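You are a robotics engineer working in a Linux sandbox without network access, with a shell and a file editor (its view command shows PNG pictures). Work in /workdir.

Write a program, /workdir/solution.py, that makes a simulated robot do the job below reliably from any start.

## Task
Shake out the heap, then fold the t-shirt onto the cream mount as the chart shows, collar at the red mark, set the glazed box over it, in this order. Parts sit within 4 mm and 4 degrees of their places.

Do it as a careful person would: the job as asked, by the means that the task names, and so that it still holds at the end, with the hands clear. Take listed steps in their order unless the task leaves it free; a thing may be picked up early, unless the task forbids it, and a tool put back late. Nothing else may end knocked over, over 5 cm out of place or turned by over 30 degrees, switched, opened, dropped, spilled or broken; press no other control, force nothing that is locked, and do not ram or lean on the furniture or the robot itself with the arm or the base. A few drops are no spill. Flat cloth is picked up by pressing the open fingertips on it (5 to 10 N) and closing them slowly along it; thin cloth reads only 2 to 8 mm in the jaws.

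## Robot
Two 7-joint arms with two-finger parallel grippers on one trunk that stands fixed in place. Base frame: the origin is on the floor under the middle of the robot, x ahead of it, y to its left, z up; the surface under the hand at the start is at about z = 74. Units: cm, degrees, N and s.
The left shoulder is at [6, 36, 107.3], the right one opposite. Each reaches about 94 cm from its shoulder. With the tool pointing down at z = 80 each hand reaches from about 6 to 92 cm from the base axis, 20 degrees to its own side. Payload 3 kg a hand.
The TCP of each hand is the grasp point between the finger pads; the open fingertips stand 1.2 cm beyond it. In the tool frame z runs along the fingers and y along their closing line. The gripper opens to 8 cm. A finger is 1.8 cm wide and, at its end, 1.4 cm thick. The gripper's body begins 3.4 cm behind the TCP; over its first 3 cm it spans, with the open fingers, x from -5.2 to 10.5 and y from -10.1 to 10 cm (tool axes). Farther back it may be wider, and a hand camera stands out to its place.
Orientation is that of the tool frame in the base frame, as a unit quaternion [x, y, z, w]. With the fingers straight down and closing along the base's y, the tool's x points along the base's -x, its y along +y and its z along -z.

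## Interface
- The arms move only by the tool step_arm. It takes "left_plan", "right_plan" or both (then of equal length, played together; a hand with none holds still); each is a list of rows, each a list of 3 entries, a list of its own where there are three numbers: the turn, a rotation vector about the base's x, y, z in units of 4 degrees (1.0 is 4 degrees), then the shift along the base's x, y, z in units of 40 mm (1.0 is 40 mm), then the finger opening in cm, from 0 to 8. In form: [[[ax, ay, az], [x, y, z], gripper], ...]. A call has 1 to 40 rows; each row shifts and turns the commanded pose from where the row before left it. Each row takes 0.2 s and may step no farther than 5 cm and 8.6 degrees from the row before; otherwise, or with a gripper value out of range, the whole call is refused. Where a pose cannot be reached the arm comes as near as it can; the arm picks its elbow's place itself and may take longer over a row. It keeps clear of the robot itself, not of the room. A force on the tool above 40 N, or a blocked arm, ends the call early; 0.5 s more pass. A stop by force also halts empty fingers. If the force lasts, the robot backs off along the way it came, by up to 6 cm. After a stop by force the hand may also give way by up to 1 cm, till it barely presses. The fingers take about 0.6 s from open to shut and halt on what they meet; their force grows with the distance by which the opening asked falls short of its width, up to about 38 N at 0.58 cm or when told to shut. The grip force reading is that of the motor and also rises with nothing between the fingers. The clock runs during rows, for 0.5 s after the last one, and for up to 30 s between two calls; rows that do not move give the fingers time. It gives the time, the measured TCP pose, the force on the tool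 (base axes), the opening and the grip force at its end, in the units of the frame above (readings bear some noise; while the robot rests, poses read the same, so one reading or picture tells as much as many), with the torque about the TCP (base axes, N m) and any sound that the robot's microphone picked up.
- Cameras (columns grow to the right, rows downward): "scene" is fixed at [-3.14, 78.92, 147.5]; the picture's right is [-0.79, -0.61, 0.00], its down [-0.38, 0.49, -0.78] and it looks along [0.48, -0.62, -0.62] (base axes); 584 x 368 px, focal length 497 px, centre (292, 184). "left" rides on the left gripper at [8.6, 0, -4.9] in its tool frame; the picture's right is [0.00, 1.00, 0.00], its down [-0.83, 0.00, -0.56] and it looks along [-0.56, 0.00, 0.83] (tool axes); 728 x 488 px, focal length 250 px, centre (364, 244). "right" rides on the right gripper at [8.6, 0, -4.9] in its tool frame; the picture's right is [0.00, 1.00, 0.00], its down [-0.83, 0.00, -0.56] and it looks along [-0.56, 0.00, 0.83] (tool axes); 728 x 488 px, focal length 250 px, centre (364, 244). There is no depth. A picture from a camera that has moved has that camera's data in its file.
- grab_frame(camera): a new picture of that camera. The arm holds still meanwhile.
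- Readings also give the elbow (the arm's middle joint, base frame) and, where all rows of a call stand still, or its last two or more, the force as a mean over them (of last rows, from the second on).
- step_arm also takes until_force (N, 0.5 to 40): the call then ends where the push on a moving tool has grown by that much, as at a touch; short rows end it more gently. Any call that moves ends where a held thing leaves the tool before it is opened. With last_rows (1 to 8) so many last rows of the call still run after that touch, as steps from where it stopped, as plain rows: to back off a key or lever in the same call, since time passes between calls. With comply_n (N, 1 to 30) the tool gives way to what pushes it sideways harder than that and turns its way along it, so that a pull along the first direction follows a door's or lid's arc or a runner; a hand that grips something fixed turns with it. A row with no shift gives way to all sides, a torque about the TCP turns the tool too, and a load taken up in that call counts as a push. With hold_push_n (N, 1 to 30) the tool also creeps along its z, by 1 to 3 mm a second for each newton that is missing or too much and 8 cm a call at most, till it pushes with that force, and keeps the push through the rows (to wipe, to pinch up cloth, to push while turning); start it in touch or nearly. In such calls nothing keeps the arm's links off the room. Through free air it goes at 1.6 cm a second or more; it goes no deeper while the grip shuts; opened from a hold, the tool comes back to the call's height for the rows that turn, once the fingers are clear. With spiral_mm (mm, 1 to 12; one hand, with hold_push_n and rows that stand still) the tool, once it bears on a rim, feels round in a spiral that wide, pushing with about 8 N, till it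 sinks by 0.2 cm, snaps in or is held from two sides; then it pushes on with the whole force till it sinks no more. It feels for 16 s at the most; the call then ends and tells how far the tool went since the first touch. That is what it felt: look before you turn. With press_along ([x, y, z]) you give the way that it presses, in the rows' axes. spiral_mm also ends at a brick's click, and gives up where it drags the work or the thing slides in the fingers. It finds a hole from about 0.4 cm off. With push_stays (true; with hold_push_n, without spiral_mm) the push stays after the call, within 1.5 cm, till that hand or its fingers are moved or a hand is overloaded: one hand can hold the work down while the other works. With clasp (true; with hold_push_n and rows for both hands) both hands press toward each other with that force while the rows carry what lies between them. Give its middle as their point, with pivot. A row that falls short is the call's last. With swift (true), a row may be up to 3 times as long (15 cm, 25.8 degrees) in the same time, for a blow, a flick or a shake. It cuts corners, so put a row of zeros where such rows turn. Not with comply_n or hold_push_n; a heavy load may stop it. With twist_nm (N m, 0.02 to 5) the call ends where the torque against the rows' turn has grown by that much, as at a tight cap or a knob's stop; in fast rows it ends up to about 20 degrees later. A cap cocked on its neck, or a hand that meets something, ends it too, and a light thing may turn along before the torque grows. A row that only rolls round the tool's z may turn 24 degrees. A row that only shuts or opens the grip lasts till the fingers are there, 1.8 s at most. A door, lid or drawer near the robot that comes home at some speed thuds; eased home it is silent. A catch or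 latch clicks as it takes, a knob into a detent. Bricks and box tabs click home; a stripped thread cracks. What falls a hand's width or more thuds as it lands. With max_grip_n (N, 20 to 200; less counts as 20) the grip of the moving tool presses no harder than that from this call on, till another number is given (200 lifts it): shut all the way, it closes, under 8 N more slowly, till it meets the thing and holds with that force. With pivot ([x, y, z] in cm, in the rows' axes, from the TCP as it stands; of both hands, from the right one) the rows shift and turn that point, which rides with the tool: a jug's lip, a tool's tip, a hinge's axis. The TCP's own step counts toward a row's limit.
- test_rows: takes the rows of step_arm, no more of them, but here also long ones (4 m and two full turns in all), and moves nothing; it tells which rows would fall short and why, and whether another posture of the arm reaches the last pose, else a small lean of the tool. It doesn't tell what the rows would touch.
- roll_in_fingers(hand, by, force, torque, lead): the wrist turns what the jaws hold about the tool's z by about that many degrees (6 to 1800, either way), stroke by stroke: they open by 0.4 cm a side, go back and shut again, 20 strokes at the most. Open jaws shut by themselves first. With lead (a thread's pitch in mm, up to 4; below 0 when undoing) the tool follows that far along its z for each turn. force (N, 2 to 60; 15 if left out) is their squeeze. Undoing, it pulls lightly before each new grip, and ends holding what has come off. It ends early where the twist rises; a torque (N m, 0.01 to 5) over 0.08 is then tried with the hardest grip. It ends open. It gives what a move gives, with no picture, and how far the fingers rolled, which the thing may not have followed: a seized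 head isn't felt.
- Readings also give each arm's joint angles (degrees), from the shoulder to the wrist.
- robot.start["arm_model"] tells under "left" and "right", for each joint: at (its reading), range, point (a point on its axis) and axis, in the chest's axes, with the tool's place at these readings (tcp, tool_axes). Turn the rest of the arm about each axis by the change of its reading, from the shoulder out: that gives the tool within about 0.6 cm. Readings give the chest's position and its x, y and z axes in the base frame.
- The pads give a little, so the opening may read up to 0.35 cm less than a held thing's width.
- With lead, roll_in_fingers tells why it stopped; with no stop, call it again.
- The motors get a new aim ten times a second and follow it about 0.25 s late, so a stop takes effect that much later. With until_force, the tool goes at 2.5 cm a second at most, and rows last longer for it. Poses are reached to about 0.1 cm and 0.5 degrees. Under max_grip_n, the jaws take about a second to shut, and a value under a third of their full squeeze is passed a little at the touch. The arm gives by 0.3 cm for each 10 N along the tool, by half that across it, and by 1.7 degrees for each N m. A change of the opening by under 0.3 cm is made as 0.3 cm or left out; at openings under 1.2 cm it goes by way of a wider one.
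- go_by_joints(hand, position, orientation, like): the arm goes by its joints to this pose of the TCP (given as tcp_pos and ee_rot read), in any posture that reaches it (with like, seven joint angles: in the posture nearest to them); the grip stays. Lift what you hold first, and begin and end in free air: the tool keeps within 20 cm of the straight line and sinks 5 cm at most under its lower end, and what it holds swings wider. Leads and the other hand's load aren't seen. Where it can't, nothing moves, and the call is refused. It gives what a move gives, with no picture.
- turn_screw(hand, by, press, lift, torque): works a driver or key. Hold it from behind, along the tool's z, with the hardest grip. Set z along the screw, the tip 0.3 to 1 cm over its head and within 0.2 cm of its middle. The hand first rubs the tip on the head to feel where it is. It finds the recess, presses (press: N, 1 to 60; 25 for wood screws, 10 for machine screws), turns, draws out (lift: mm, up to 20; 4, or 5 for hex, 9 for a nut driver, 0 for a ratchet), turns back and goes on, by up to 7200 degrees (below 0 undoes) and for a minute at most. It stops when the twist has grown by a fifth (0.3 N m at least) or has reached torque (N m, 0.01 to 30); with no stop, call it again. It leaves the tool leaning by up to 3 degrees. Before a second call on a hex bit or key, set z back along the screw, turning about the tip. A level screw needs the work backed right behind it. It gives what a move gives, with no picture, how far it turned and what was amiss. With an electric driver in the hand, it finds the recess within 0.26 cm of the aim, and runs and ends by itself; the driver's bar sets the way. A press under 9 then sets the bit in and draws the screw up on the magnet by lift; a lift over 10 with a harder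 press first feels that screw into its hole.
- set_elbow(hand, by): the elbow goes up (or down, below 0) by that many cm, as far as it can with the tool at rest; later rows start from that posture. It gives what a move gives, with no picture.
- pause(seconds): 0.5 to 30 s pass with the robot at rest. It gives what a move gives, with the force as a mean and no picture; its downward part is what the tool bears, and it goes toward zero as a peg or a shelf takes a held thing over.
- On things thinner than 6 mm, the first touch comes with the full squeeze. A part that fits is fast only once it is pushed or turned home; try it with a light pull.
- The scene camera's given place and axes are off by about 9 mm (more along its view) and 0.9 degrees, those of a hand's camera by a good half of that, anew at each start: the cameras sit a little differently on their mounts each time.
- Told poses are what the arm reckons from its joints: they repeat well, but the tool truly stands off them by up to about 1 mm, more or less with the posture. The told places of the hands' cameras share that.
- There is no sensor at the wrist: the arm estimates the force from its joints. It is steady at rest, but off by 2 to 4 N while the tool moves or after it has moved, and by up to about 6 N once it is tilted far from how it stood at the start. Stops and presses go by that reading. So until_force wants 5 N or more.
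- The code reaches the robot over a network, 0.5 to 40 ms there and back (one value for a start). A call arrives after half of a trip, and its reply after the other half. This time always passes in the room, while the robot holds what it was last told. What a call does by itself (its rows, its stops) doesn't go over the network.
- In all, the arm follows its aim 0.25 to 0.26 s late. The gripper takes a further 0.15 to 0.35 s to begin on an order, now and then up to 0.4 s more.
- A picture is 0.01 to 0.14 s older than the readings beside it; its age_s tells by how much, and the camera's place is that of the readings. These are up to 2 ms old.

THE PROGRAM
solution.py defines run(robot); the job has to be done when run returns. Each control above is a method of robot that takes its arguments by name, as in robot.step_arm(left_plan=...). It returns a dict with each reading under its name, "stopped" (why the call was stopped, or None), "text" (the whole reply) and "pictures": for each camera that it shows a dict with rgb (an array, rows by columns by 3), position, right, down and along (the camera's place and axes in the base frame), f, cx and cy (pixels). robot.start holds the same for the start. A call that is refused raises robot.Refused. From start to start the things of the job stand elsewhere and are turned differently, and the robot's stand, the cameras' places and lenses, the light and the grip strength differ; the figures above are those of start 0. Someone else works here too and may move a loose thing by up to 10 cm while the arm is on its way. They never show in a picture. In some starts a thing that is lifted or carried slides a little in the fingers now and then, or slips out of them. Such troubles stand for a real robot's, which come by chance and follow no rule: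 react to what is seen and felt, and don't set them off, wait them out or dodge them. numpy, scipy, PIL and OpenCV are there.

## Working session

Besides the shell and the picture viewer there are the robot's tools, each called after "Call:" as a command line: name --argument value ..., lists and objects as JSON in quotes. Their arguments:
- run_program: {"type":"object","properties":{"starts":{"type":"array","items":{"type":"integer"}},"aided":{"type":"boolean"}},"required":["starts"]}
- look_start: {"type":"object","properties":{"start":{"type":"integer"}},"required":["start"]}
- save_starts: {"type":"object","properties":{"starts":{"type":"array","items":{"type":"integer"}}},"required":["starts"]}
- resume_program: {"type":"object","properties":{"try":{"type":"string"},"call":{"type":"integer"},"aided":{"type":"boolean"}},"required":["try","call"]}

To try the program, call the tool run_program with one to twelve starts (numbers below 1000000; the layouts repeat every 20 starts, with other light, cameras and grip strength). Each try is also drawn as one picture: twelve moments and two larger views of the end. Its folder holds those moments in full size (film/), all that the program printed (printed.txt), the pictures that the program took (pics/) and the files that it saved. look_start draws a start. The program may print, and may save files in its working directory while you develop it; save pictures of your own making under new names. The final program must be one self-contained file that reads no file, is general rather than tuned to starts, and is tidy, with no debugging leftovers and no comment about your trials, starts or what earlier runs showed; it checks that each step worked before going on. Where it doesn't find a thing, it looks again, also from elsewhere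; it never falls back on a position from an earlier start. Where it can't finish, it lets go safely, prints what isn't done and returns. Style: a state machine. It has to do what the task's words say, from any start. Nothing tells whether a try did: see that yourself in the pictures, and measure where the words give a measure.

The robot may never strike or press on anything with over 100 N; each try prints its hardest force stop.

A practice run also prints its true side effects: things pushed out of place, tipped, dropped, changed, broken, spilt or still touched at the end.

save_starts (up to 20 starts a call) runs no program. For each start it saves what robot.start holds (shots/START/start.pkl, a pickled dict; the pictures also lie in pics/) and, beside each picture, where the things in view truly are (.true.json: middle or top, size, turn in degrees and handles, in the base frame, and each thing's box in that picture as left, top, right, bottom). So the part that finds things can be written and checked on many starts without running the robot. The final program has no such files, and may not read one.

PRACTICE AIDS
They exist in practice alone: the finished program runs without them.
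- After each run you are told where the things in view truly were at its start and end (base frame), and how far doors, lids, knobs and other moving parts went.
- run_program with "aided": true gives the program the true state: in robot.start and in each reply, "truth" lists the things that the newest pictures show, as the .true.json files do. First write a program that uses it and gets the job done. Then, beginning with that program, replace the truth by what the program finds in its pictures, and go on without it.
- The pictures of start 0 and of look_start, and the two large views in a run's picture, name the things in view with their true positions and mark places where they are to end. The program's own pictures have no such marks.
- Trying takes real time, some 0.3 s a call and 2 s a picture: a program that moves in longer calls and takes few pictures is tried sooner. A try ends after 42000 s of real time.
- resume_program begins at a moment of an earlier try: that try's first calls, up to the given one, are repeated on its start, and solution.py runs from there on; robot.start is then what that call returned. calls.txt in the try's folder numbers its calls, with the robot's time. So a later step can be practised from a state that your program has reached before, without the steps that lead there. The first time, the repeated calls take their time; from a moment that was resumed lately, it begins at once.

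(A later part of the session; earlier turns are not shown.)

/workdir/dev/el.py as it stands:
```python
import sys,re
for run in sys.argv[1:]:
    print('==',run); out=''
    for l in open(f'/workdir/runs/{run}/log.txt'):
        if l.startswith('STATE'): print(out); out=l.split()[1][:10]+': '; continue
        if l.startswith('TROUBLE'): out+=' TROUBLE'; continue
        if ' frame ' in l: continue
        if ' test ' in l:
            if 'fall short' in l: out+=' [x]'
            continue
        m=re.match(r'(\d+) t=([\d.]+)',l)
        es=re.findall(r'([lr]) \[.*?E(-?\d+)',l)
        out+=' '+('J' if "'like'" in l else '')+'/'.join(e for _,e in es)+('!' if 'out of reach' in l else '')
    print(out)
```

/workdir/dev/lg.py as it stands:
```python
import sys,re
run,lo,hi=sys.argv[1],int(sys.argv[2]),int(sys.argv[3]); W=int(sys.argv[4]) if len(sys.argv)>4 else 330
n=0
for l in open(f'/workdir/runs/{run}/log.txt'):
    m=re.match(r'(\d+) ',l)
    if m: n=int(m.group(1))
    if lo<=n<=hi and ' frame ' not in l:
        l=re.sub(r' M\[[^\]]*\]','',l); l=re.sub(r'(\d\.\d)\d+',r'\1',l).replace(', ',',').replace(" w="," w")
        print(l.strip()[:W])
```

Call:
run_program --starts '[60,80,67,87,62,76,96,73]' --aided true

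```text
start 60: the program ran to its end; ended at 383 s after 163 calls; force stops 3, the hardest at 58 N; side effects: none; picture: runs/014_start60/film.png
truly, at the start (base frame, cm): baby t-shirt middle [45.0, 25.0, 77.1], its own corners (two of the hem, then the upper outer ends) [[41.8, 22.7, 74.1], [40.0, 29.7, 74.1], [41.1, 31.1, 74.1], [51.4, 20.1, 74.1]], the middle of its top edge [45.3, 29.2, 77.8], 21% lying open; glazed box middle [49.3, -11.6, 77.5], turned -11.0 degrees; folding chart middle [68.3, 25.2, 87.3], turned -90.0 degrees; cream mount middle [44.0, 58.5, 75.0], turned -90.0 degrees; box frame back middle [44.0, 58.5, 74.4], turned -90.0 degrees
truly, at the end (base frame, cm): baby t-shirt middle [72.8, 66.9, 77.8], its own corners (two of the hem, then the upper outer ends) [[69.6, 63.7, 74.6], [66.8, 66.0, 74.6], [68.3, 68.5, 74.5], [77.9, 62.9, 74.5]], the middle of its top edge [73.1, 72.3, 75.1], 19% lying open; glazed box middle [71.6, -19.6, 77.5], turned 0.0 degrees; cream mount middle [44.0, 58.5, 75.0], turned -90.0 degrees; box frame back middle [44.0, 58.5, 74.4], turned -90.0 degrees; card tray middle [69.6, 70.5, 76.7], turned 88.0 degrees
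t=44.8 w=157 far 35.8 front 23.0 box [ 71.5 -19.5]
   chose after 4 #46
   chose after 7 #57
   chose after 7 #70
   chose after 7 #83
   chose after 7 #99
   chose after 4 #113
   chose after 7 #123
   chose after 7 #136
t=349.6 w=1077 TROUBLE fold_hem #151 a hand did not reach its place
   chose after 4 #153

start 80: the program ran to its end; ended at 382 s after 161 calls; force stops 4, the hardest at 51 N; side effects: none; picture: runs/014_start80/film.png
truly, at the start (base frame, cm): baby t-shirt middle [45.0, 25.0, 77.1], its own corners (two of the hem, then the upper outer ends) [[41.8, 22.7, 74.1], [40.0, 29.7, 74.1], [41.1, 31.1, 74.1], [51.4, 20.1, 74.1]], the middle of its top edge [45.3, 29.2, 77.8], 21% lying open; glazed box middle [49.3, -11.6, 77.5], turned -11.0 degrees; cream mount middle [44.0, 58.5, 75.0], turned -90.0 degrees; box frame back middle [44.0, 58.5, 74.4], turned -90.0 degrees; folding chart middle [68.3, 25.2, 87.3], turned -90.0 degrees; card tray middle [69.6, 70.5, 76.7], turned 88.0 degrees
truly, at the end (base frame, cm): baby t-shirt middle [72.8, 66.9, 77.8], its own corners (two of the hem, then the upper outer ends) [[69.5, 64.3, 74.6], [66.7, 67.5, 74.6], [68.4, 69.3, 74.5], [79.5, 62.1, 80.0]], the middle of its top edge [72.8, 72.5, 75.4], 19% lying open; glazed box middle [71.1, -19.6, 77.5], turned 0.0 degrees; cream mount middle [44.0, 58.5, 75.0], turned -90.0 degrees; box frame back middle [44.0, 58.5, 74.4], turned -90.0 degrees; card tray middle [69.6, 70.5, 76.7], turned 88.0 degrees
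t=45.2 w=156 far 35.2 front 23.5 box [ 71.  -19.5]
   chose after 4 #47
   chose after 7 #58
   chose after 7 #71
   chose after 7 #84
   chose after 7 #100
   chose after 4 #114
   chose after 7 #124
   chose after 7 #137
t=349.3 w=1061 TROUBLE fold_hem #149 stopped in row 16 (left hand): the arm was blocked (arm near the other arm); the commanded pose is now the measured one
   chose after 4 #151

start 67: the program ran to its end; ended at 465 s after 196 calls; force stops 4, the hardest at 60 N; side effects: none; picture: runs/014_start67/film.png
truly, at the start (base frame, cm): baby t-shirt middle [44.9, 26.0, 77.2], its own corners (two of the hem, then the upper outer ends) [[49.8, 29.3, 74.2], [45.7, 28.4, 74.2], [36.9, 31.5, 74.5], [48.1, 17.3, 74.1]], the middle of its top edge [36.6, 21.5, 75.0], 24% lying open; glazed box middle [42.6, -12.0, 77.5], turned 176.0 degrees; folding chart middle [66.0, 23.2, 87.3], turned -90.0 degrees; cream mount middle [44.0, 58.5, 75.0], turned -90.0 degrees; box frame back middle [44.0, 58.5, 74.4], turned -90.0 degrees
truly, at the end (base frame, cm): baby t-shirt middle [72.1, 66.5, 77.4], its own corners (two of the hem, then the upper outer ends) [[75.2, 73.8, 74.6], [72.9, 67.7, 76.0], [64.9, 67.4, 74.5], [79.9, 66.4, 74.5]], the middle of its top edge [70.7, 61.7, 75.3], 21% lying open; glazed box middle [44.0, 58.5, 78.4], turned 90.0 degrees; cream mount middle [44.0, 58.6, 75.0], turned -90.0 degrees; box frame back middle [44.0, 58.6, 74.4], turned -90.0 degrees; folding chart middle [66.0, 23.2, 87.3], turned -90.0 degrees; card tray middle [73.1, 64.6, 76.7], turned 88.0 degrees
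t=46.0 w=159 far 33.2 front 23.0 box [ 71.2 -19.5]
   chose after 4 #46
   chose after 7 #57
   chose after 7 #70
   chose after 7 #83
   chose after 7 #99
   chose after 4 #113
   chose after 7 #124
   chose after 7 #137
t=361.6 w=1017 TROUBLE fold_hem #148 stopped in row 1 (right hand): the force on the tool passed its limit at 46 N (the readings are from after the stop); the commanded pose is now the me
   chose after 4 #150
t=425.4 w=1135 TROUBLE set_box the box is no longer where it was seen
   seated? [44.01 58.5 ] -0.05 [81.87 81.88 81.87 81.88]

start 87: the program ran to its end; ended at 438 s after 189 calls; force stops 4, the hardest at 66 N; side effects: none; picture: runs/014_start87/film.png
truly, at the start (base frame, cm): baby t-shirt middle [44.9, 26.0, 77.2], its own corners (two of the hem, then the upper outer ends) [[49.8, 29.3, 74.2], [45.7, 28.4, 74.2], [36.9, 31.5, 74.5], [48.1, 17.3, 74.1]], the middle of its top edge [36.6, 21.5, 75.0], 24% lying open; glazed box middle [42.6, -12.0, 77.5], turned 176.0 degrees; folding chart middle [66.0, 23.2, 87.3], turned -90.0 degrees; cream mount middle [44.0, 58.5, 75.0], turned -90.0 degrees; box frame back middle [44.0, 58.5, 74.4], turned -90.0 degrees
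truly, at the end (base frame, cm): baby t-shirt middle [72.3, 66.1, 77.3], its own corners (two of the hem, then the upper outer ends) [[71.4, 73.3, 74.6], [73.3, 68.3, 77.2], [65.0, 65.4, 74.5], [78.2, 61.7, 74.5]], the middle of its top edge [70.9, 64.6, 74.6], 20% lying open; glazed box middle [44.0, 58.5, 78.4], turned 91.0 degrees; cream mount middle [44.0, 58.6, 75.0], turned -90.0 degrees; box frame back middle [43.9, 58.6, 74.4], turned -90.0 degrees; folding chart middle [66.0, 23.2, 87.3], turned -90.0 degrees; card tray middle [73.1, 64.6, 76.7], turned 88.0 degrees
t=46.5 w=163 far 33.2 front 23.0 box [ 71.3 -19.8]
   chose after 4 #46
   chose after 7 #57
   chose after 7 #71
   chose after 7 #84
   chose after 7 #100
   chose after 4 #114
   chose after 7 #124
   chose after 7 #137
t=341.7 w=1067 TROUBLE fold_hem #148 stopped in row 1 (left hand): the force on the tool passed its limit at 66 N (the readings are from after the stop); the commanded pose is now the mea
   chose after 4 #150
   seated? [43.96 58.47] 0.68 [81.91 81.88 81.89 81.86]

start 62: the program ran to its end; ended at 388 s after 164 calls; force stops 3, the hardest at 49 N; side effects: none; picture: runs/014_start62/film.png
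truly, at the start (base frame, cm): baby t-shirt middle [49.9, 31.0, 77.2], its own corners (two of the hem, then the upper outer ends) [[54.8, 34.2, 74.2], [50.7, 33.4, 74.2], [41.9, 36.4, 74.5], [53.1, 22.3, 74.1]], the middle of its top edge [41.6, 26.4, 75.0], 24% lying open; glazed box middle [42.8, -3.2, 77.5], turned -12.0 degrees; folding chart middle [73.3, 26.8, 87.3], turned -89.0 degrees; cream mount middle [49.0, 63.5, 75.0], turned -90.0 degrees; box frame back middle [49.0, 63.5, 74.4], turned -90.0 degrees
truly, at the end (base frame, cm): baby t-shirt middle [73.2, 71.7, 78.0], its own corners (two of the hem, then the upper outer ends) [[76.0, 78.5, 74.5], [73.2, 73.9, 74.6], [63.6, 73.2, 80.2], [79.9, 72.6, 74.5]], the middle of its top edge [70.4, 68.7, 74.6], 19% lying open; glazed box middle [76.1, -14.5, 77.5], turned 0.0 degrees; cream mount middle [49.0, 63.5, 75.0], turned -90.0 degrees; box frame back middle [49.0, 63.5, 74.4], turned -90.0 degrees; card tray middle [76.8, 66.5, 76.7], turned 89.0 degrees
t=34.2 w=117 TROUBLE park_box the box is no longer where it was seen
t=50.3 w=179 far 35.8 front 28.0 box [ 76.  -14.5]
   chose after 4 #50
   chose after 7 #61
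   chose after 7 #74
   chose after 7 #87
   chose after 6 #103
   chose after 6 #116
   chose after 7 #128
   chose after 7 #141
t=348.4 w=1013 TROUBLE fold_hem #152 stopped in row 2 (right hand): the force on the tool passed its limit at 44 N (the readings are from after the stop); the commanded pose is now the me
   chose after 4 #154

start 76: the program ran to its end; ended at 373 s after 152 calls; force stops 2, the hardest at 45 N; side effects: none; picture: runs/014_start76/film.png
truly, at the start (base frame, cm): baby t-shirt middle [44.9, 36.0, 77.2], its own corners (two of the hem, then the upper outer ends) [[49.8, 39.2, 74.2], [45.7, 38.4, 74.2], [36.9, 41.4, 74.5], [48.1, 27.3, 74.1]], the middle of its top edge [36.6, 31.4, 75.0], 24% lying open; glazed box middle [47.3, 9.8, 77.5], turned 95.0 degrees; folding chart middle [73.1, 35.3, 87.3], turned -89.0 degrees; cream mount middle [44.0, 68.5, 75.0], turned -90.0 degrees
truly, at the end (base frame, cm): baby t-shirt middle [72.6, 76.5, 77.9], its own corners (two of the hem, then the upper outer ends) [[75.3, 85.1, 74.6], [73.8, 78.1, 75.5], [65.1, 76.7, 74.5], [81.3, 75.6, 76.2]], the middle of its top edge [70.5, 71.2, 75.3], 19% lying open; glazed box middle [71.1, -9.6, 77.5], turned -180.0 degrees; cream mount middle [44.0, 68.5, 75.0], turned -90.0 degrees; box frame back middle [44.0, 68.5, 74.4], turned -90.0 degrees; card tray middle [71.5, 72.6, 76.7], turned 97.0 degrees
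t=38.7 w=134 far 36.8 front 23.5 box [71.  -9.5]
   chose after 4 #39
   chose after 7 #49
   chose after 7 #62
   chose after 7 #75
   chose after 6 #90
t=246.8 w=882 TROUBLE lay_by_hem #103 a hand did not reach its place
   chose after 5 #105
   chose after 7 #116
   chose after 7 #129
   chose after 3 #143

start 96: the program ran to its end; ended at 374 s after 156 calls; force stops 6, the hardest at 52 N; side effects: none; picture: runs/014_start96/film.png
truly, at the start (base frame, cm): baby t-shirt middle [44.9, 36.0, 77.2], its own corners (two of the hem, then the upper outer ends) [[49.8, 39.2, 74.2], [45.7, 38.4, 74.2], [36.9, 41.4, 74.5], [48.1, 27.3, 74.1]], the middle of its top edge [36.6, 31.4, 75.0], 24% lying open; glazed box middle [47.3, 9.8, 77.5], turned 95.0 degrees; cream mount middle [44.0, 68.5, 75.0], turned -90.0 degrees; box frame back middle [44.0, 68.5, 74.4], turned -90.0 degrees; folding chart middle [73.1, 35.3, 87.3], turned -89.0 degrees
truly, at the end (base frame, cm): baby t-shirt middle [72.1, 76.4, 77.4], its own corners (two of the hem, then the upper outer ends) [[72.5, 82.9, 74.6], [73.7, 76.9, 76.1], [64.7, 79.0, 74.6], [81.2, 75.2, 78.7]], the middle of its top edge [69.6, 72.1, 74.8], 20% lying open; glazed box middle [71.7, -9.4, 77.5], turned -180.0 degrees; cream mount middle [44.0, 68.5, 75.0], turned -90.0 degrees; box frame back middle [44.0, 68.5, 74.4], turned -90.0 degrees; card tray middle [71.5, 72.6, 76.7], turned 97.0 degrees
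t=21.0 w=75 TROUBLE park_box the box is no longer where it was seen
t=42.4 w=151 far 37.2 front 23.5 box [71.7 -9.5]
   chose after 4 #42
   chose after 7 #53
   chose after 5 #67
   chose after 5 #78
   chose after 6 #91
t=241.3 w=877 TROUBLE lay_by_hem #105 a hand did not reach its place
   chose after 5 #107
   chose after 7 #118
   chose after 7 #132
t=339.7 w=1050 TROUBLE fold_hem #144 stopped in row 2 (right hand): the force on the tool passed its limit at 46 N (the readings are from after the stop); the commanded pose is now the me
   chose after 4 #146

start 73: the program ran to its end; ended at 364 s after 148 calls; force stops 4, the hardest at 45 N; side effects: none; picture: runs/014_start73/film.png
truly, at the start (base frame, cm): baby t-shirt middle [54.9, 26.0, 77.2], its own corners (two of the hem, then the upper outer ends) [[59.8, 29.3, 74.2], [55.7, 28.4, 74.2], [46.9, 31.5, 74.5], [58.1, 17.3, 74.1]], the middle of its top edge [46.6, 21.5, 75.0], 24% lying open; glazed box middle [53.2, -1.1, 77.5], turned 67.0 degrees; cream mount middle [54.0, 58.5, 75.0], turned -90.0 degrees; box frame back middle [54.0, 58.5, 74.4], turned -90.0 degrees
truly, at the end (base frame, cm): baby t-shirt middle [73.1, 66.9, 80.1], its own corners (two of the hem, then the upper outer ends) [[72.4, 71.7, 79.0], [73.6, 67.6, 79.1], [67.0, 69.7, 74.4], [81.0, 69.2, 74.7]], the middle of its top edge [68.4, 61.0, 79.1], 17% lying open; glazed box middle [81.7, -20.2, 77.5], turned -180.0 degrees; cream mount middle [54.0, 58.5, 75.0], turned -90.0 degrees; box frame back middle [54.0, 58.5, 74.4], turned -90.0 degrees; card tray middle [81.8, 59.4, 76.7], turned 89.0 degrees
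t=41.8 w=144 far 37.2 front 33.5 box [ 81.7 -20.4]
   chose after 4 #39
   chose after 6 #50
   chose after 6 #62
   chose after 6 #74
   chose after 4 #90
   chose after 6 #102
   chose after 6 #114
   chose after 5 #126
t=323.6 w=1009 TROUBLE fold_hem #136 stopped in row 2 (left hand): the force on the tool passed its limit at 40 N (the readings are from after the stop); the commanded pose is now the mea
   chose after 4 #138
```

```bash
cd /workdir; for r in 60 80 87 96 73; do echo == $r; grep -n "stopped in" runs/014_start$r/log.txt | sed -E 's/ M\[[^]]*\]//g; s/ w=[0-9]+//; s/\(the readings are from after the stop\)//; s/; the commanded pose is now the measured one//; s/the force on the tool passed its limit//; s/.stops so far[^,]*, the hardest at [0-9]+ N., //; s/ J\[[^]]*\]//g; s/([0-9]\.[0-9])[0-9]/\1/g; s/, /,/g' | cut -d: -f2- | cut -c1-250; done
```

```text
== 60
52 t=88.5 n=13 ['hold_push_n'] l [39.9,14.1,75.2] F[0.0,1.0,-1.1] g0.0/1 E23 | r [39.5,-16.7,75.2] F[2.1,0.8,2.1] g0.0/17 E23 ['stopped in row 13 (left hand):  at 58 N ']
92 t=194.5 n=13 ['hold_push_n'] l [27.1,8.0,75.2] F[1.0,1.2,1.1] g0.0/15 E26 | r [33.6,-11.8,75.2] F[1.2,-0.5,1.3] g0.0/0 E28 ['stopped in row 13 (right hand):  at 40 N ']
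146 t=336.4 n=13 ['hold_push_n'] l [22.7,5.7,75.2] F[2.4,2.4,0.3] g3.4/0 E28 | r [22.7,-5.8,75.3] F[0.5,0.2,-1.1] g3.4/0 E28 ['stopped in row 5 (left hand):  at 40 N ']
== 80
42 t=65.7 n=13 ['hold_push_n'] l [40.4,6.1,75.2] F[-0.8,-0.8,0.9] g0.0/0 E6 ['stopped in row 13 (left hand):  at 41 N ']
53 t=91.6 n=13 ['hold_push_n'] l [40.5,14.3,75.2] F[0.0,-0.9,-0.6] g0.0/20 E17 | r [39.9,-17.2,75.2] F[1.0,1.7,5.1] g0.5/0 E17 ['stopped in row 12 (right hand):  at 48 N ']
93 t=201.0 n=13 ['hold_push_n'] l [27.6,8.0,75.2] F[-0.7,-0.4,-1.9] g0.0/21 E22 | r [34.2,-11.9,75.2] F[0.2,0.6,0.1] g0.0/0 E24 ['stopped in row 13 (right hand):  at 51 N ']
147 t=340.3 n=13 ['hold_push_n'] l [23.3,5.7,75.2] F[-0.9,-1.0,0.4] g4.1/0 E25 | r [23.1,-5.8,75.8] F[-0.9,1.1,1.4] g3.5/0 E24 ['stopped in row 5 (left hand):  at 40 N ']
149 t=349.3 n=22 [] l [33.6,5.7,88.6] F[-0.8,-2.3,-0.9] g0.0/22 E-4 | r [33.6,-5.9,88.7] F[1.7,-1.0,-0.1] g0.0/21 E-3 ['stopped in row 16 (left hand): the arm was blocked (arm near the other arm)']
== 87
52 t=92.2 n=13 ['hold_push_n'] l [39.8,15.1,75.2] F[0.9,0.3,0.3] g2.1/0 E17 | r [39.5,-17.9,75.2] F[-0.5,1.5,-0.1] g1.7/0 E17 ['stopped in row 9 (left hand):  at 62 N ']
66 t=128.2 n=13 ['hold_push_n'] l [31.7,8.4,75.2] F[-0.6,0.1,0.4] g0.0/32 E23 | r [48.6,-14.5,75.2] F[-0.8,0.0,4.3] g0.0/0 E18 ['stopped in row 13 (right hand):  at 53 N ']
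93 t=199.9 n=13 ['hold_push_n'] l [27.4,8.1,75.2] F[0.5,-1.0,2.8] g0.0/31 E21 | r [33.9,-11.8,75.2] F[-1.4,0.5,1.0] g0.0/6 E24 ['stopped in row 13 (right hand):  at 51 N ']
148 t=341.7 n=21 [] l [23.3,5.8,75.3] F[0.0,0.2,-0.1] g0.0/0 E19 | r [23.3,-5.7,75.3] F[-0.2,-0.5,-0.8] g0.0/31 E24 ['stopped in row 1 (left hand):  at 66 N ']
== 96
48 t=87.5 n=13 ['hold_push_n'] l [40.5,19.2,75.2] F[-0.1,1.4,-1.4] g2.2/0 E17 | r [40.0,-14.7,75.2] F[-0.7,1.0,1.8] g2.2/0 E17 ['stopped in row 8 (left hand):  at 52 N ']
62 t=122.9 n=13 ['hold_push_n'] l [34.9,11.8,75.2] F[0.4,2.7,2.5] g2.2/0 E23 | r [53.2,-12.4,75.2] F[-0.3,1.7,0.8] g1.6/0 E18 ['stopped in row 9 (left hand):  at 51 N ']
99 t=228.3 n=13 ['hold_push_n'] l [29.5,12.9,75.2] F[0.2,-0.3,-0.5] g0.0/0 E10 | r [29.4,-7.8,75.2] F[1.5,0.7,0.8] g0.0/22 E23 ['stopped in row 13 (left hand):  at 48 N ']
128 t=295.0 n=13 ['hold_push_n'] l [25.3,-7.4,75.2] F[-0.2,-1.5,-2.7] g0.0/0 E16 | r [46.2,-13.1,75.3] F[-0.3,-0.2,1.3] g0.0/24 E19 ['stopped in row 12 (left hand):  at 40 N ']
142 t=333.3 n=13 ['hold_push_n'] l [24.0,9.2,75.3] F[1.4,0.4,0.0] g2.5/2 E6 | r [24.2,-2.3,75.2] F[-7.1,-2.1,1.5] g2.6/31 E24 ['stopped in row 12 (left hand):  at 45 N ']
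144 t=339.7 n=24 [] l [23.3,9.3,75.3] F[0.0,-0.6,-1.1] g0.0/22 E6 | r [23.5,-2.3,75.2] F[-6.9,1.0,-0.5] g1.1/31 E24 ['stopped in row 2 (right hand):  at 46 N ']
== 73
45 t=87.3 n=13 ['hold_push_n'] l [50.5,14.0,75.2] F[1.2,-1.8,1.5] g0.0/32 E17 | r [49.9,-16.8,75.2] F[2.5,-0.5,2.6] g0.0/0 E17 ['stopped in row 13 (right hand):  at 40 N ']
82 t=183.1 n=13 ['hold_push_n'] l [37.6,8.0,75.2] F[1.1,-2.7,1.4] g0.0/35 E21 | r [44.1,-11.8,75.2] F[2.0,-1.4,2.9] g0.0/0 E23 ['stopped in row 13 (right hand):  at 45 N ']
134 t=317.2 n=13 ['hold_push_n'] l [33.9,5.7,75.2] F[-7.9,4.3,4.7] g1.9/44 E23 | r [34.2,-5.7,75.2] F[1.2,0.4,1.1] g3.4/3 E26 ['stopped in row 13 (right hand):  at 44 N ']
136 t=323.6 n=22 [] l [33.1,5.7,75.3] F[-8.4,0.5,0.2] g0.3/1 E23 | r [33.0,-5.7,75.3] F[-16.5,-4.9,5.2] g0.3/44 E26 ['stopped in row 2 (left hand):  at 40 N ']
```

```bash
cd /workdir; python3 dev/el.py 014_start60 014_start87 | cut -c1-160; python3 dev/lg.py 014_start60 143 151 400 | sed -E "s/.stops so far[^,]*,the hardest at [0-9]+ N.//"; python3 dev/lg.py 014_start76 98 103 420 | sed -E "s/.stops so far[^,]*,the hardest at [0-9]+ N.//"
```

```text
== 014_start60
 -0/-0 -0 9 1 -1 -0 2 1 -0 -1 -1 -2 -3 -2 -2 -1 1 -0 -0 -1 -0 -2 -0 1/8
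shake_out:  2/-0 3/8 3 -2 6 5
spread:  2/-0 1/-1 J21 J21 22/22 23/23 23/23 23/22 20/20 19/18
spread:  24/16 20/23 J-0 J-0 1/1 J21 J21 26/22 26/22 21/22 18/20 16/19
spread:  22/16 18/23 J0 J0 1/1 J21 J21 22/27 22/26 22/21 20/18 19/16
lay_by_hem:  24/15 20/22 J-0 J-0 1/1 J21 J21 26/28 26/28 26/28 18/17 26/24 28/24 15/25 15 26/11
lay_by_hem:  22/20 J0 J-0 1/1 J21 J21 27/27 27/27 18/18 25/25 27/27 -2/-2
fold_sides:  -3/2 3/2 J21 J21 23/20 23/20 23/20 21/20 22/18
fold_sides:  27/19 24/25 J-0 J-0 1/1 J21 J21 20/23 21/23 21/23 21/21 19/22
fold_sides:  28/20
fold_hem:  25/26 J0 J-0 1/2 J21 J21 26/26 28/28 28/28 28/28 -3/-3! -3/-3 -0/-0! -0/-0! -0/-0!
turn_over:  -0/-0! -0/-0! J0 J0 4/1 5 5 -0 -1 1
== 014_start87
 0/-0 0 8 1 -0 -0 3 1 -0 -0 -1 -1 -1 -1 -1 -1 1 0 0 0 0 -1 -0 0/7
shake_out:  0/-0 5/7 5 -4 7 7
spread:  -0/0 2/-0 J16 J16 17/16 17/17 17/17 21/20 17/16 14/12
spread:  21/12 17/21 J-0 J-0 1/2 J16 J16 23/18 23/18 23/18 19/19 15/16 10/11
spread:  20/12 15/21 J-0 J-0 1/1 J16 J16 18/23 18/23 19/18 16/15 12/10
lay_by_hem:  21/11 17/20 J-0 J0 1/1 J16 J16 21/24 21/24 21/24 18/17 22/19 26/21 14/23 14 -9/-8
lay_by_hem:  -6/18 J-0 J-0 1/1 J16 J16 23/24 23/24 17/18 21/21 23/23 -2/-1
fold_sides:  -3/2 3/2 J16 J16 18/16 19/17 19/17 19/16 18/14
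fold_sides:  25/17 21/24 J-0 J0 2/1 J16 J16 16/18 17/19 17/19 16/19 15/18
fold_sides:  27/16
fold_hem:  24/23 J0 J-0 1/1 J16 J16 21/21 24/24 24/24 19/24 -4/-4
turn_over:  -3/-6! -3/-6! J0 J0 4/1 5 5 -0 -1 1 1 4 6 6 3 2 6 -0 3 3 2 3 0 3 0 -0 -1 -0 -0 0 0
143 test every row is in reach
144 t=333.6 w1046 n=16 [] l [22.6,5.9,82.3] F[0.8,1.4,-1.0] g4.0/0 J[-42,50,79,161,-93,43,29] E26 | r [22.6,-5.8,82.2] F[0.9,-0.2,-1.1] g3.9/0 J[-42,50,79,161,-93,43,30] E26 []
145 t=334.7 w1048 n=3 [] l [22.6,5.9,76.2] F[3.3,1.0,-1.0] g4.0/0 J[-31,54,64,156,-107,42,37] E28 | r [22.6,-5.9,76.3] F[0.5,-0.4,-0.7] g3.9/0 J[-31,54,64,156,-106,42,36] E28 []
146 t=336.4 w1051 n=13 ['hold_push_n'] l [22.7,5.7,75.2] F[2.4,2.4,0.3] g3.4/0 J[-29,56,62,155,-109,42,38] E28 | r [22.7,-5.8,75.3] F[0.5,0.2,-1.1] g3.4/0 J[-29,56,62,155,-108,42,37] E28 [,'stopped in row 5 (left hand): the force on the tool passed its limit at 40 N (the readings are from after the stop); the commanded pose is now the measured one']
147 t=337.7 w1053 n=1 [] l [22.7,5.7,75.3] F[1.7,2.2,-0.2] g0.0/18 J[-29,56,62,155,-108,42,38] E28 | r [22.7,-5.8,75.3] F[0.8,0.0,0.9] g0.0/18 J[-29,56,62,155,-108,42,37] E28 []
148 t=345.3 w1068 n=21 [] l [34.3,5.7,88.6] F[-0.7,-0.1,-2.1] g0.0/17 J[68,19,-30,126,-154,-33,109] E-3 | r [33.1,-5.7,88.8] F[0.2,-0.1,-0.3] g0.0/18 J[72,18,-33,128,-154,-33,109] E-3 ['left hand out of reach,approached as far as the arm can: row 14 (row 14: the arm would meet the other arm; short by 1.8 cm and 0.0 degrees)','right hand out of reach,approached as far as the arm can: row 14 (row 14
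149 t=347.0 w1071 n=6 [] l [46.6,5.7,77.1] F[0.3,2.5,-1.1] g0.0/17 J[48,44,-22,104,-140,-33,89] E-3 | r [46.7,-5.8,77.0] F[-0.3,0.3,-1.9] g0.0/17 J[46,44,-19,103,-144,-33,92] E-3 []
150 t=348.9 w1075 n=8 [] l [49.0,5.8,78.9] F[0.1,2.4,-1.8] g2.5/0 J[35,43,-5,98,-163,-33,108] E-0 | r [49.0,-5.8,78.0] F[0.4,-0.4,-1.4] g2.5/0 J[34,44,-5,97,-164,-33,108] E-0 ['right hand out of reach,approached as far as the arm can: row 4 (row 4: joint 5,6 at its end (1 is at the shoulder); short by 1.1 cm and 1.0 degrees)',]
151 t=349.6 w1077 n=5 [] l [49.0,5.8,78.9] F[0.9,2.5,-2.1] g2.5/0 J[35,43,-5,98,-163,-33,108] E-0 | r [48.9,-7.9,80.0] F[0.7,-0.2,-1.7] g2.5/0 J[33,40,-5,101,-163,-33,105] E-0 ['left hand out of reach,approached as far as the arm can: row 1 (row 1: joint 5,6 at its end (1 is at the shoulder); short by 2.9 cm and 1.0 degrees)',]
98 t=235.1 w860 n=13 ['hold_push_n'] l [29.7,12.9,75.2] F[-6.7,3.5,13.9] g0.0/23 J[21,21,8,157,-70,4,9] E6 | r [29.7,-7.8,75.2] F[-6.2,-2.7,8.9] g0.0/23 J[-33,54,63,150,-93,46,20] E27 []
99 t=239.6 w868 n=14 ['swift'] l [56.9,14.2,112.9] F[-1.2,-1.9,-0.1] g0.0/23 J[-17,15,42,93,-1,94,-64] E4 | r [56.9,-7.2,112.8] F[-0.5,0.8,2.0] g0.0/22 J[-30,52,89,83,-35,105,-34] E16 []
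100 t=242.4 w874 n=11 [] l [35.6,14.2,84.4] F[-0.3,-1.0,0.9] g0.0/23 J[-13,-1,50,162,1,18,-55] E-0 | r [35.7,-7.2,84.4] F[1.5,-0.1,1.0] g0.0/23 J[-46,50,80,147,-73,52,3] E25 []
101 t=244.1 w876 n=4 [] l [25.8,14.1,75.8] F[-1.1,0.1,0.0] g0.0/22 J[27,17,4,162,-72,2,14] E6 | r [25.7,-7.2,75.9] F[0.5,0.7,2.5] g0.0/23 J[-30,52,64,153,-92,46,24] E27 []
102 t=246.1 w881 n=10 [] l [23.3,14.2,79.4] F[-1.1,-1.2,0.0] g2.6/0 J[12,5,27,173,-39,4,-11] E3 | r [23.2,-7.3,79.8] F[0.7,0.3,0.9] g2.6/0 J[-36,49,74,158,-85,47,24] E26 ["left hand out of reach,approached as far as the arm can: row 5 (row 5: the arm would meet the robot's body; short by 0.5 cm and 0.0 degrees)",]
103 t=246.8 w882 n=8 [] l [23.4,14.2,79.4] F[-0.8,-1.9,-0.1] g2.6/0 J[12,5,27,173,-39,4,-11] E3 | r [24.9,-8.5,80.8] F[-0.7,-0.6,1.0] g2.6/0 J[-42,48,77,159,-83,46,19] E25 ["left hand out of reach,approached as far as the arm can: row 1 (row 1: the arm would meet the robot's body; short by 2.5 cm and 0.0 degrees)",]
```

```bash
cd /workdir; grep -n "VARIANTS" -A3 dev/exp1.py | head -8; grep -h "pinched" runs/006*/printed.txt | sed -E 's/t=[0-9.]+ //; s/\[[0-9.]+, -?[0-9.]+, /[/g; s/, /,/g' | cut -c1-120 | sort | head -50
```

```text
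66:VARIANTS = {"A": (0, 4.0, 1.5), "B": (90, 5.0, 2.5), "C": (0, 3.0, 3.0), "D": (90, 3.0, 3.0), "E": (90, 7.0, 2.0)}
67-YAW0 = {"left": -60, "right": 60}
68-
69-
--
89:            turn, width, inset = VARIANTS[v]
90-            p = np.asarray(tip, float) - inset * heading(out)
91-            goal[h] = (p, tool(wrap(out + 90 + turn, 180, YAW0[h] if near is None else near[h])), width)
pinched A | l [75.44] F [5.6] gap 0.33 grip 32
pinched A | l [75.64] F [6.9] gap 0.86 grip 2
pinched A | r [75.46] F [-0.3,-0.4,8.0] gap 0.29 grip 21
pinched A | r [75.46] F [6.8] gap 0.40 grip 21
pinched A | r [75.58] F [7.1] gap 0.79 grip 7
pinched AA | l [75.41] F [-0.6,-3.2,6.3] gap 0.25 grip 28 | r [75.35] F [-0.4,2.2,8.2] gap 0.38 grip 26
pinched AA | l [75.46] F [-3.2,-1.2,6.8] gap 0.27 grip 19 | r [75.46] F [6.8] gap 0.30 grip 19
pinched AA | l [79.27] F [-0.2] gap 0.00 grip 24 | r [79.34] F [-0.8] gap 0.00 grip 22
pinched AA | l [81.64] F [-0.2,2.0,0.3] gap 0.00 grip 27 | r [81.05] F [1.1] gap 0.00 grip 27
pinched AA | l [87.95] F [-0.3] gap 0.00 grip 15 | r [88.36] F [-1.8,-15.7,1.1] gap 0.00 grip 15
pinched AA | l [88.16] F [0.8] gap 0.00 grip 18 | r [89.07] F [0.8] gap 0.00 grip 17
pinched B | l [75.24] F [-0.7,-0.2,7.8] gap 0.57 grip 25
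pinched B | l [75.45] F [-0.3,-1.2,6.1] gap 0.44 grip 21
pinched B | l [75.45] F [5.8] gap 0.40 grip 21
pinched B | l [75.45] F [7.7] gap 0.41 grip 35
pinched B | l [75.86] F [7.1] gap 0.72 grip 12
pinched B | l [75.9] F [-1.1,-1.4,7.1] gap 0.84 grip 27
pinched B | l [76.01] F [10.1] gap 0.77 grip 20
pinched B | l [76.11] F [7.0] gap 0.62 grip 18
pinched B | r [75.44] F [-0.7,-0.8,6.8] gap 0.42 grip 38
pinched B | r [75.52] F [6.2] gap 0.48 grip 24
pinched B | r [75.61] F [-0.7,-0.9,7.9] gap 0.34 grip 38
pinched B | r [75.61] F [-1.2,-0.8,7.5] gap 0.52 grip 22
pinched BB | l [75.47] F [7.2] gap 0.75 grip 3 | r [75.51] F [7.0] gap 0.39 grip 8
pinched BB | l [84.9] F [-0.8,-1.2,-0.1] gap 0.00 grip 17 | r [82.95] F [2.1] gap 0.00 grip 17
pinched C | l [75.49] F [6.7] gap 0.29 grip 34
pinched C | r [75.51] F [7.3] gap 0.21 grip 34
pinched C | r [75.56] F [-1.0,-0.1,6.3] gap 0.35 grip 34
pinched CC | l [75.5] F [6.3] gap 0.20 grip 26 | r [75.73] F [-0.2,1.1,7.5] gap 0.27 grip 29
pinched CC | r [87.56] F [1.7] gap 0.00 grip 22 | l [88.0] F [2.0] gap 0.00 grip 20
pinched D | l [75.55] F [-0.4,1.5,7.2] gap 0.27 grip 29
pinched D | l [75.69] F [-2.8,-1.3,7.1] gap 0.26 grip 29
pinched D | r [75.77] F [7.1] gap 0.27 grip 29
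pinched DD | l [75.5] F [5.7] gap 0.20 grip 27 | r [75.51] F [8.2] gap 0.31 grip 29
pinched E | l [75.46] F [7.8] gap 0.47 grip 35
pinched E | l [75.64] F [7.1] gap 0.70 grip 8
pinched E | r [75.23] F [6.1] gap 0.52 grip 8
pinched E | r [75.39] F [-1.9,-0.8,7.6] gap 0.40 grip 35
pinched E | r [75.48] F [6.0] gap 0.55 grip 3
pinched E | r [75.5] F [-0.1,-0.9,6.8] gap 0.78 grip 10
pinched EE | l [75.37] F [-0.2,1.0,6.9] gap 0.49 grip 4 | r [75.39] F [5.7] gap 0.43 grip 5
```

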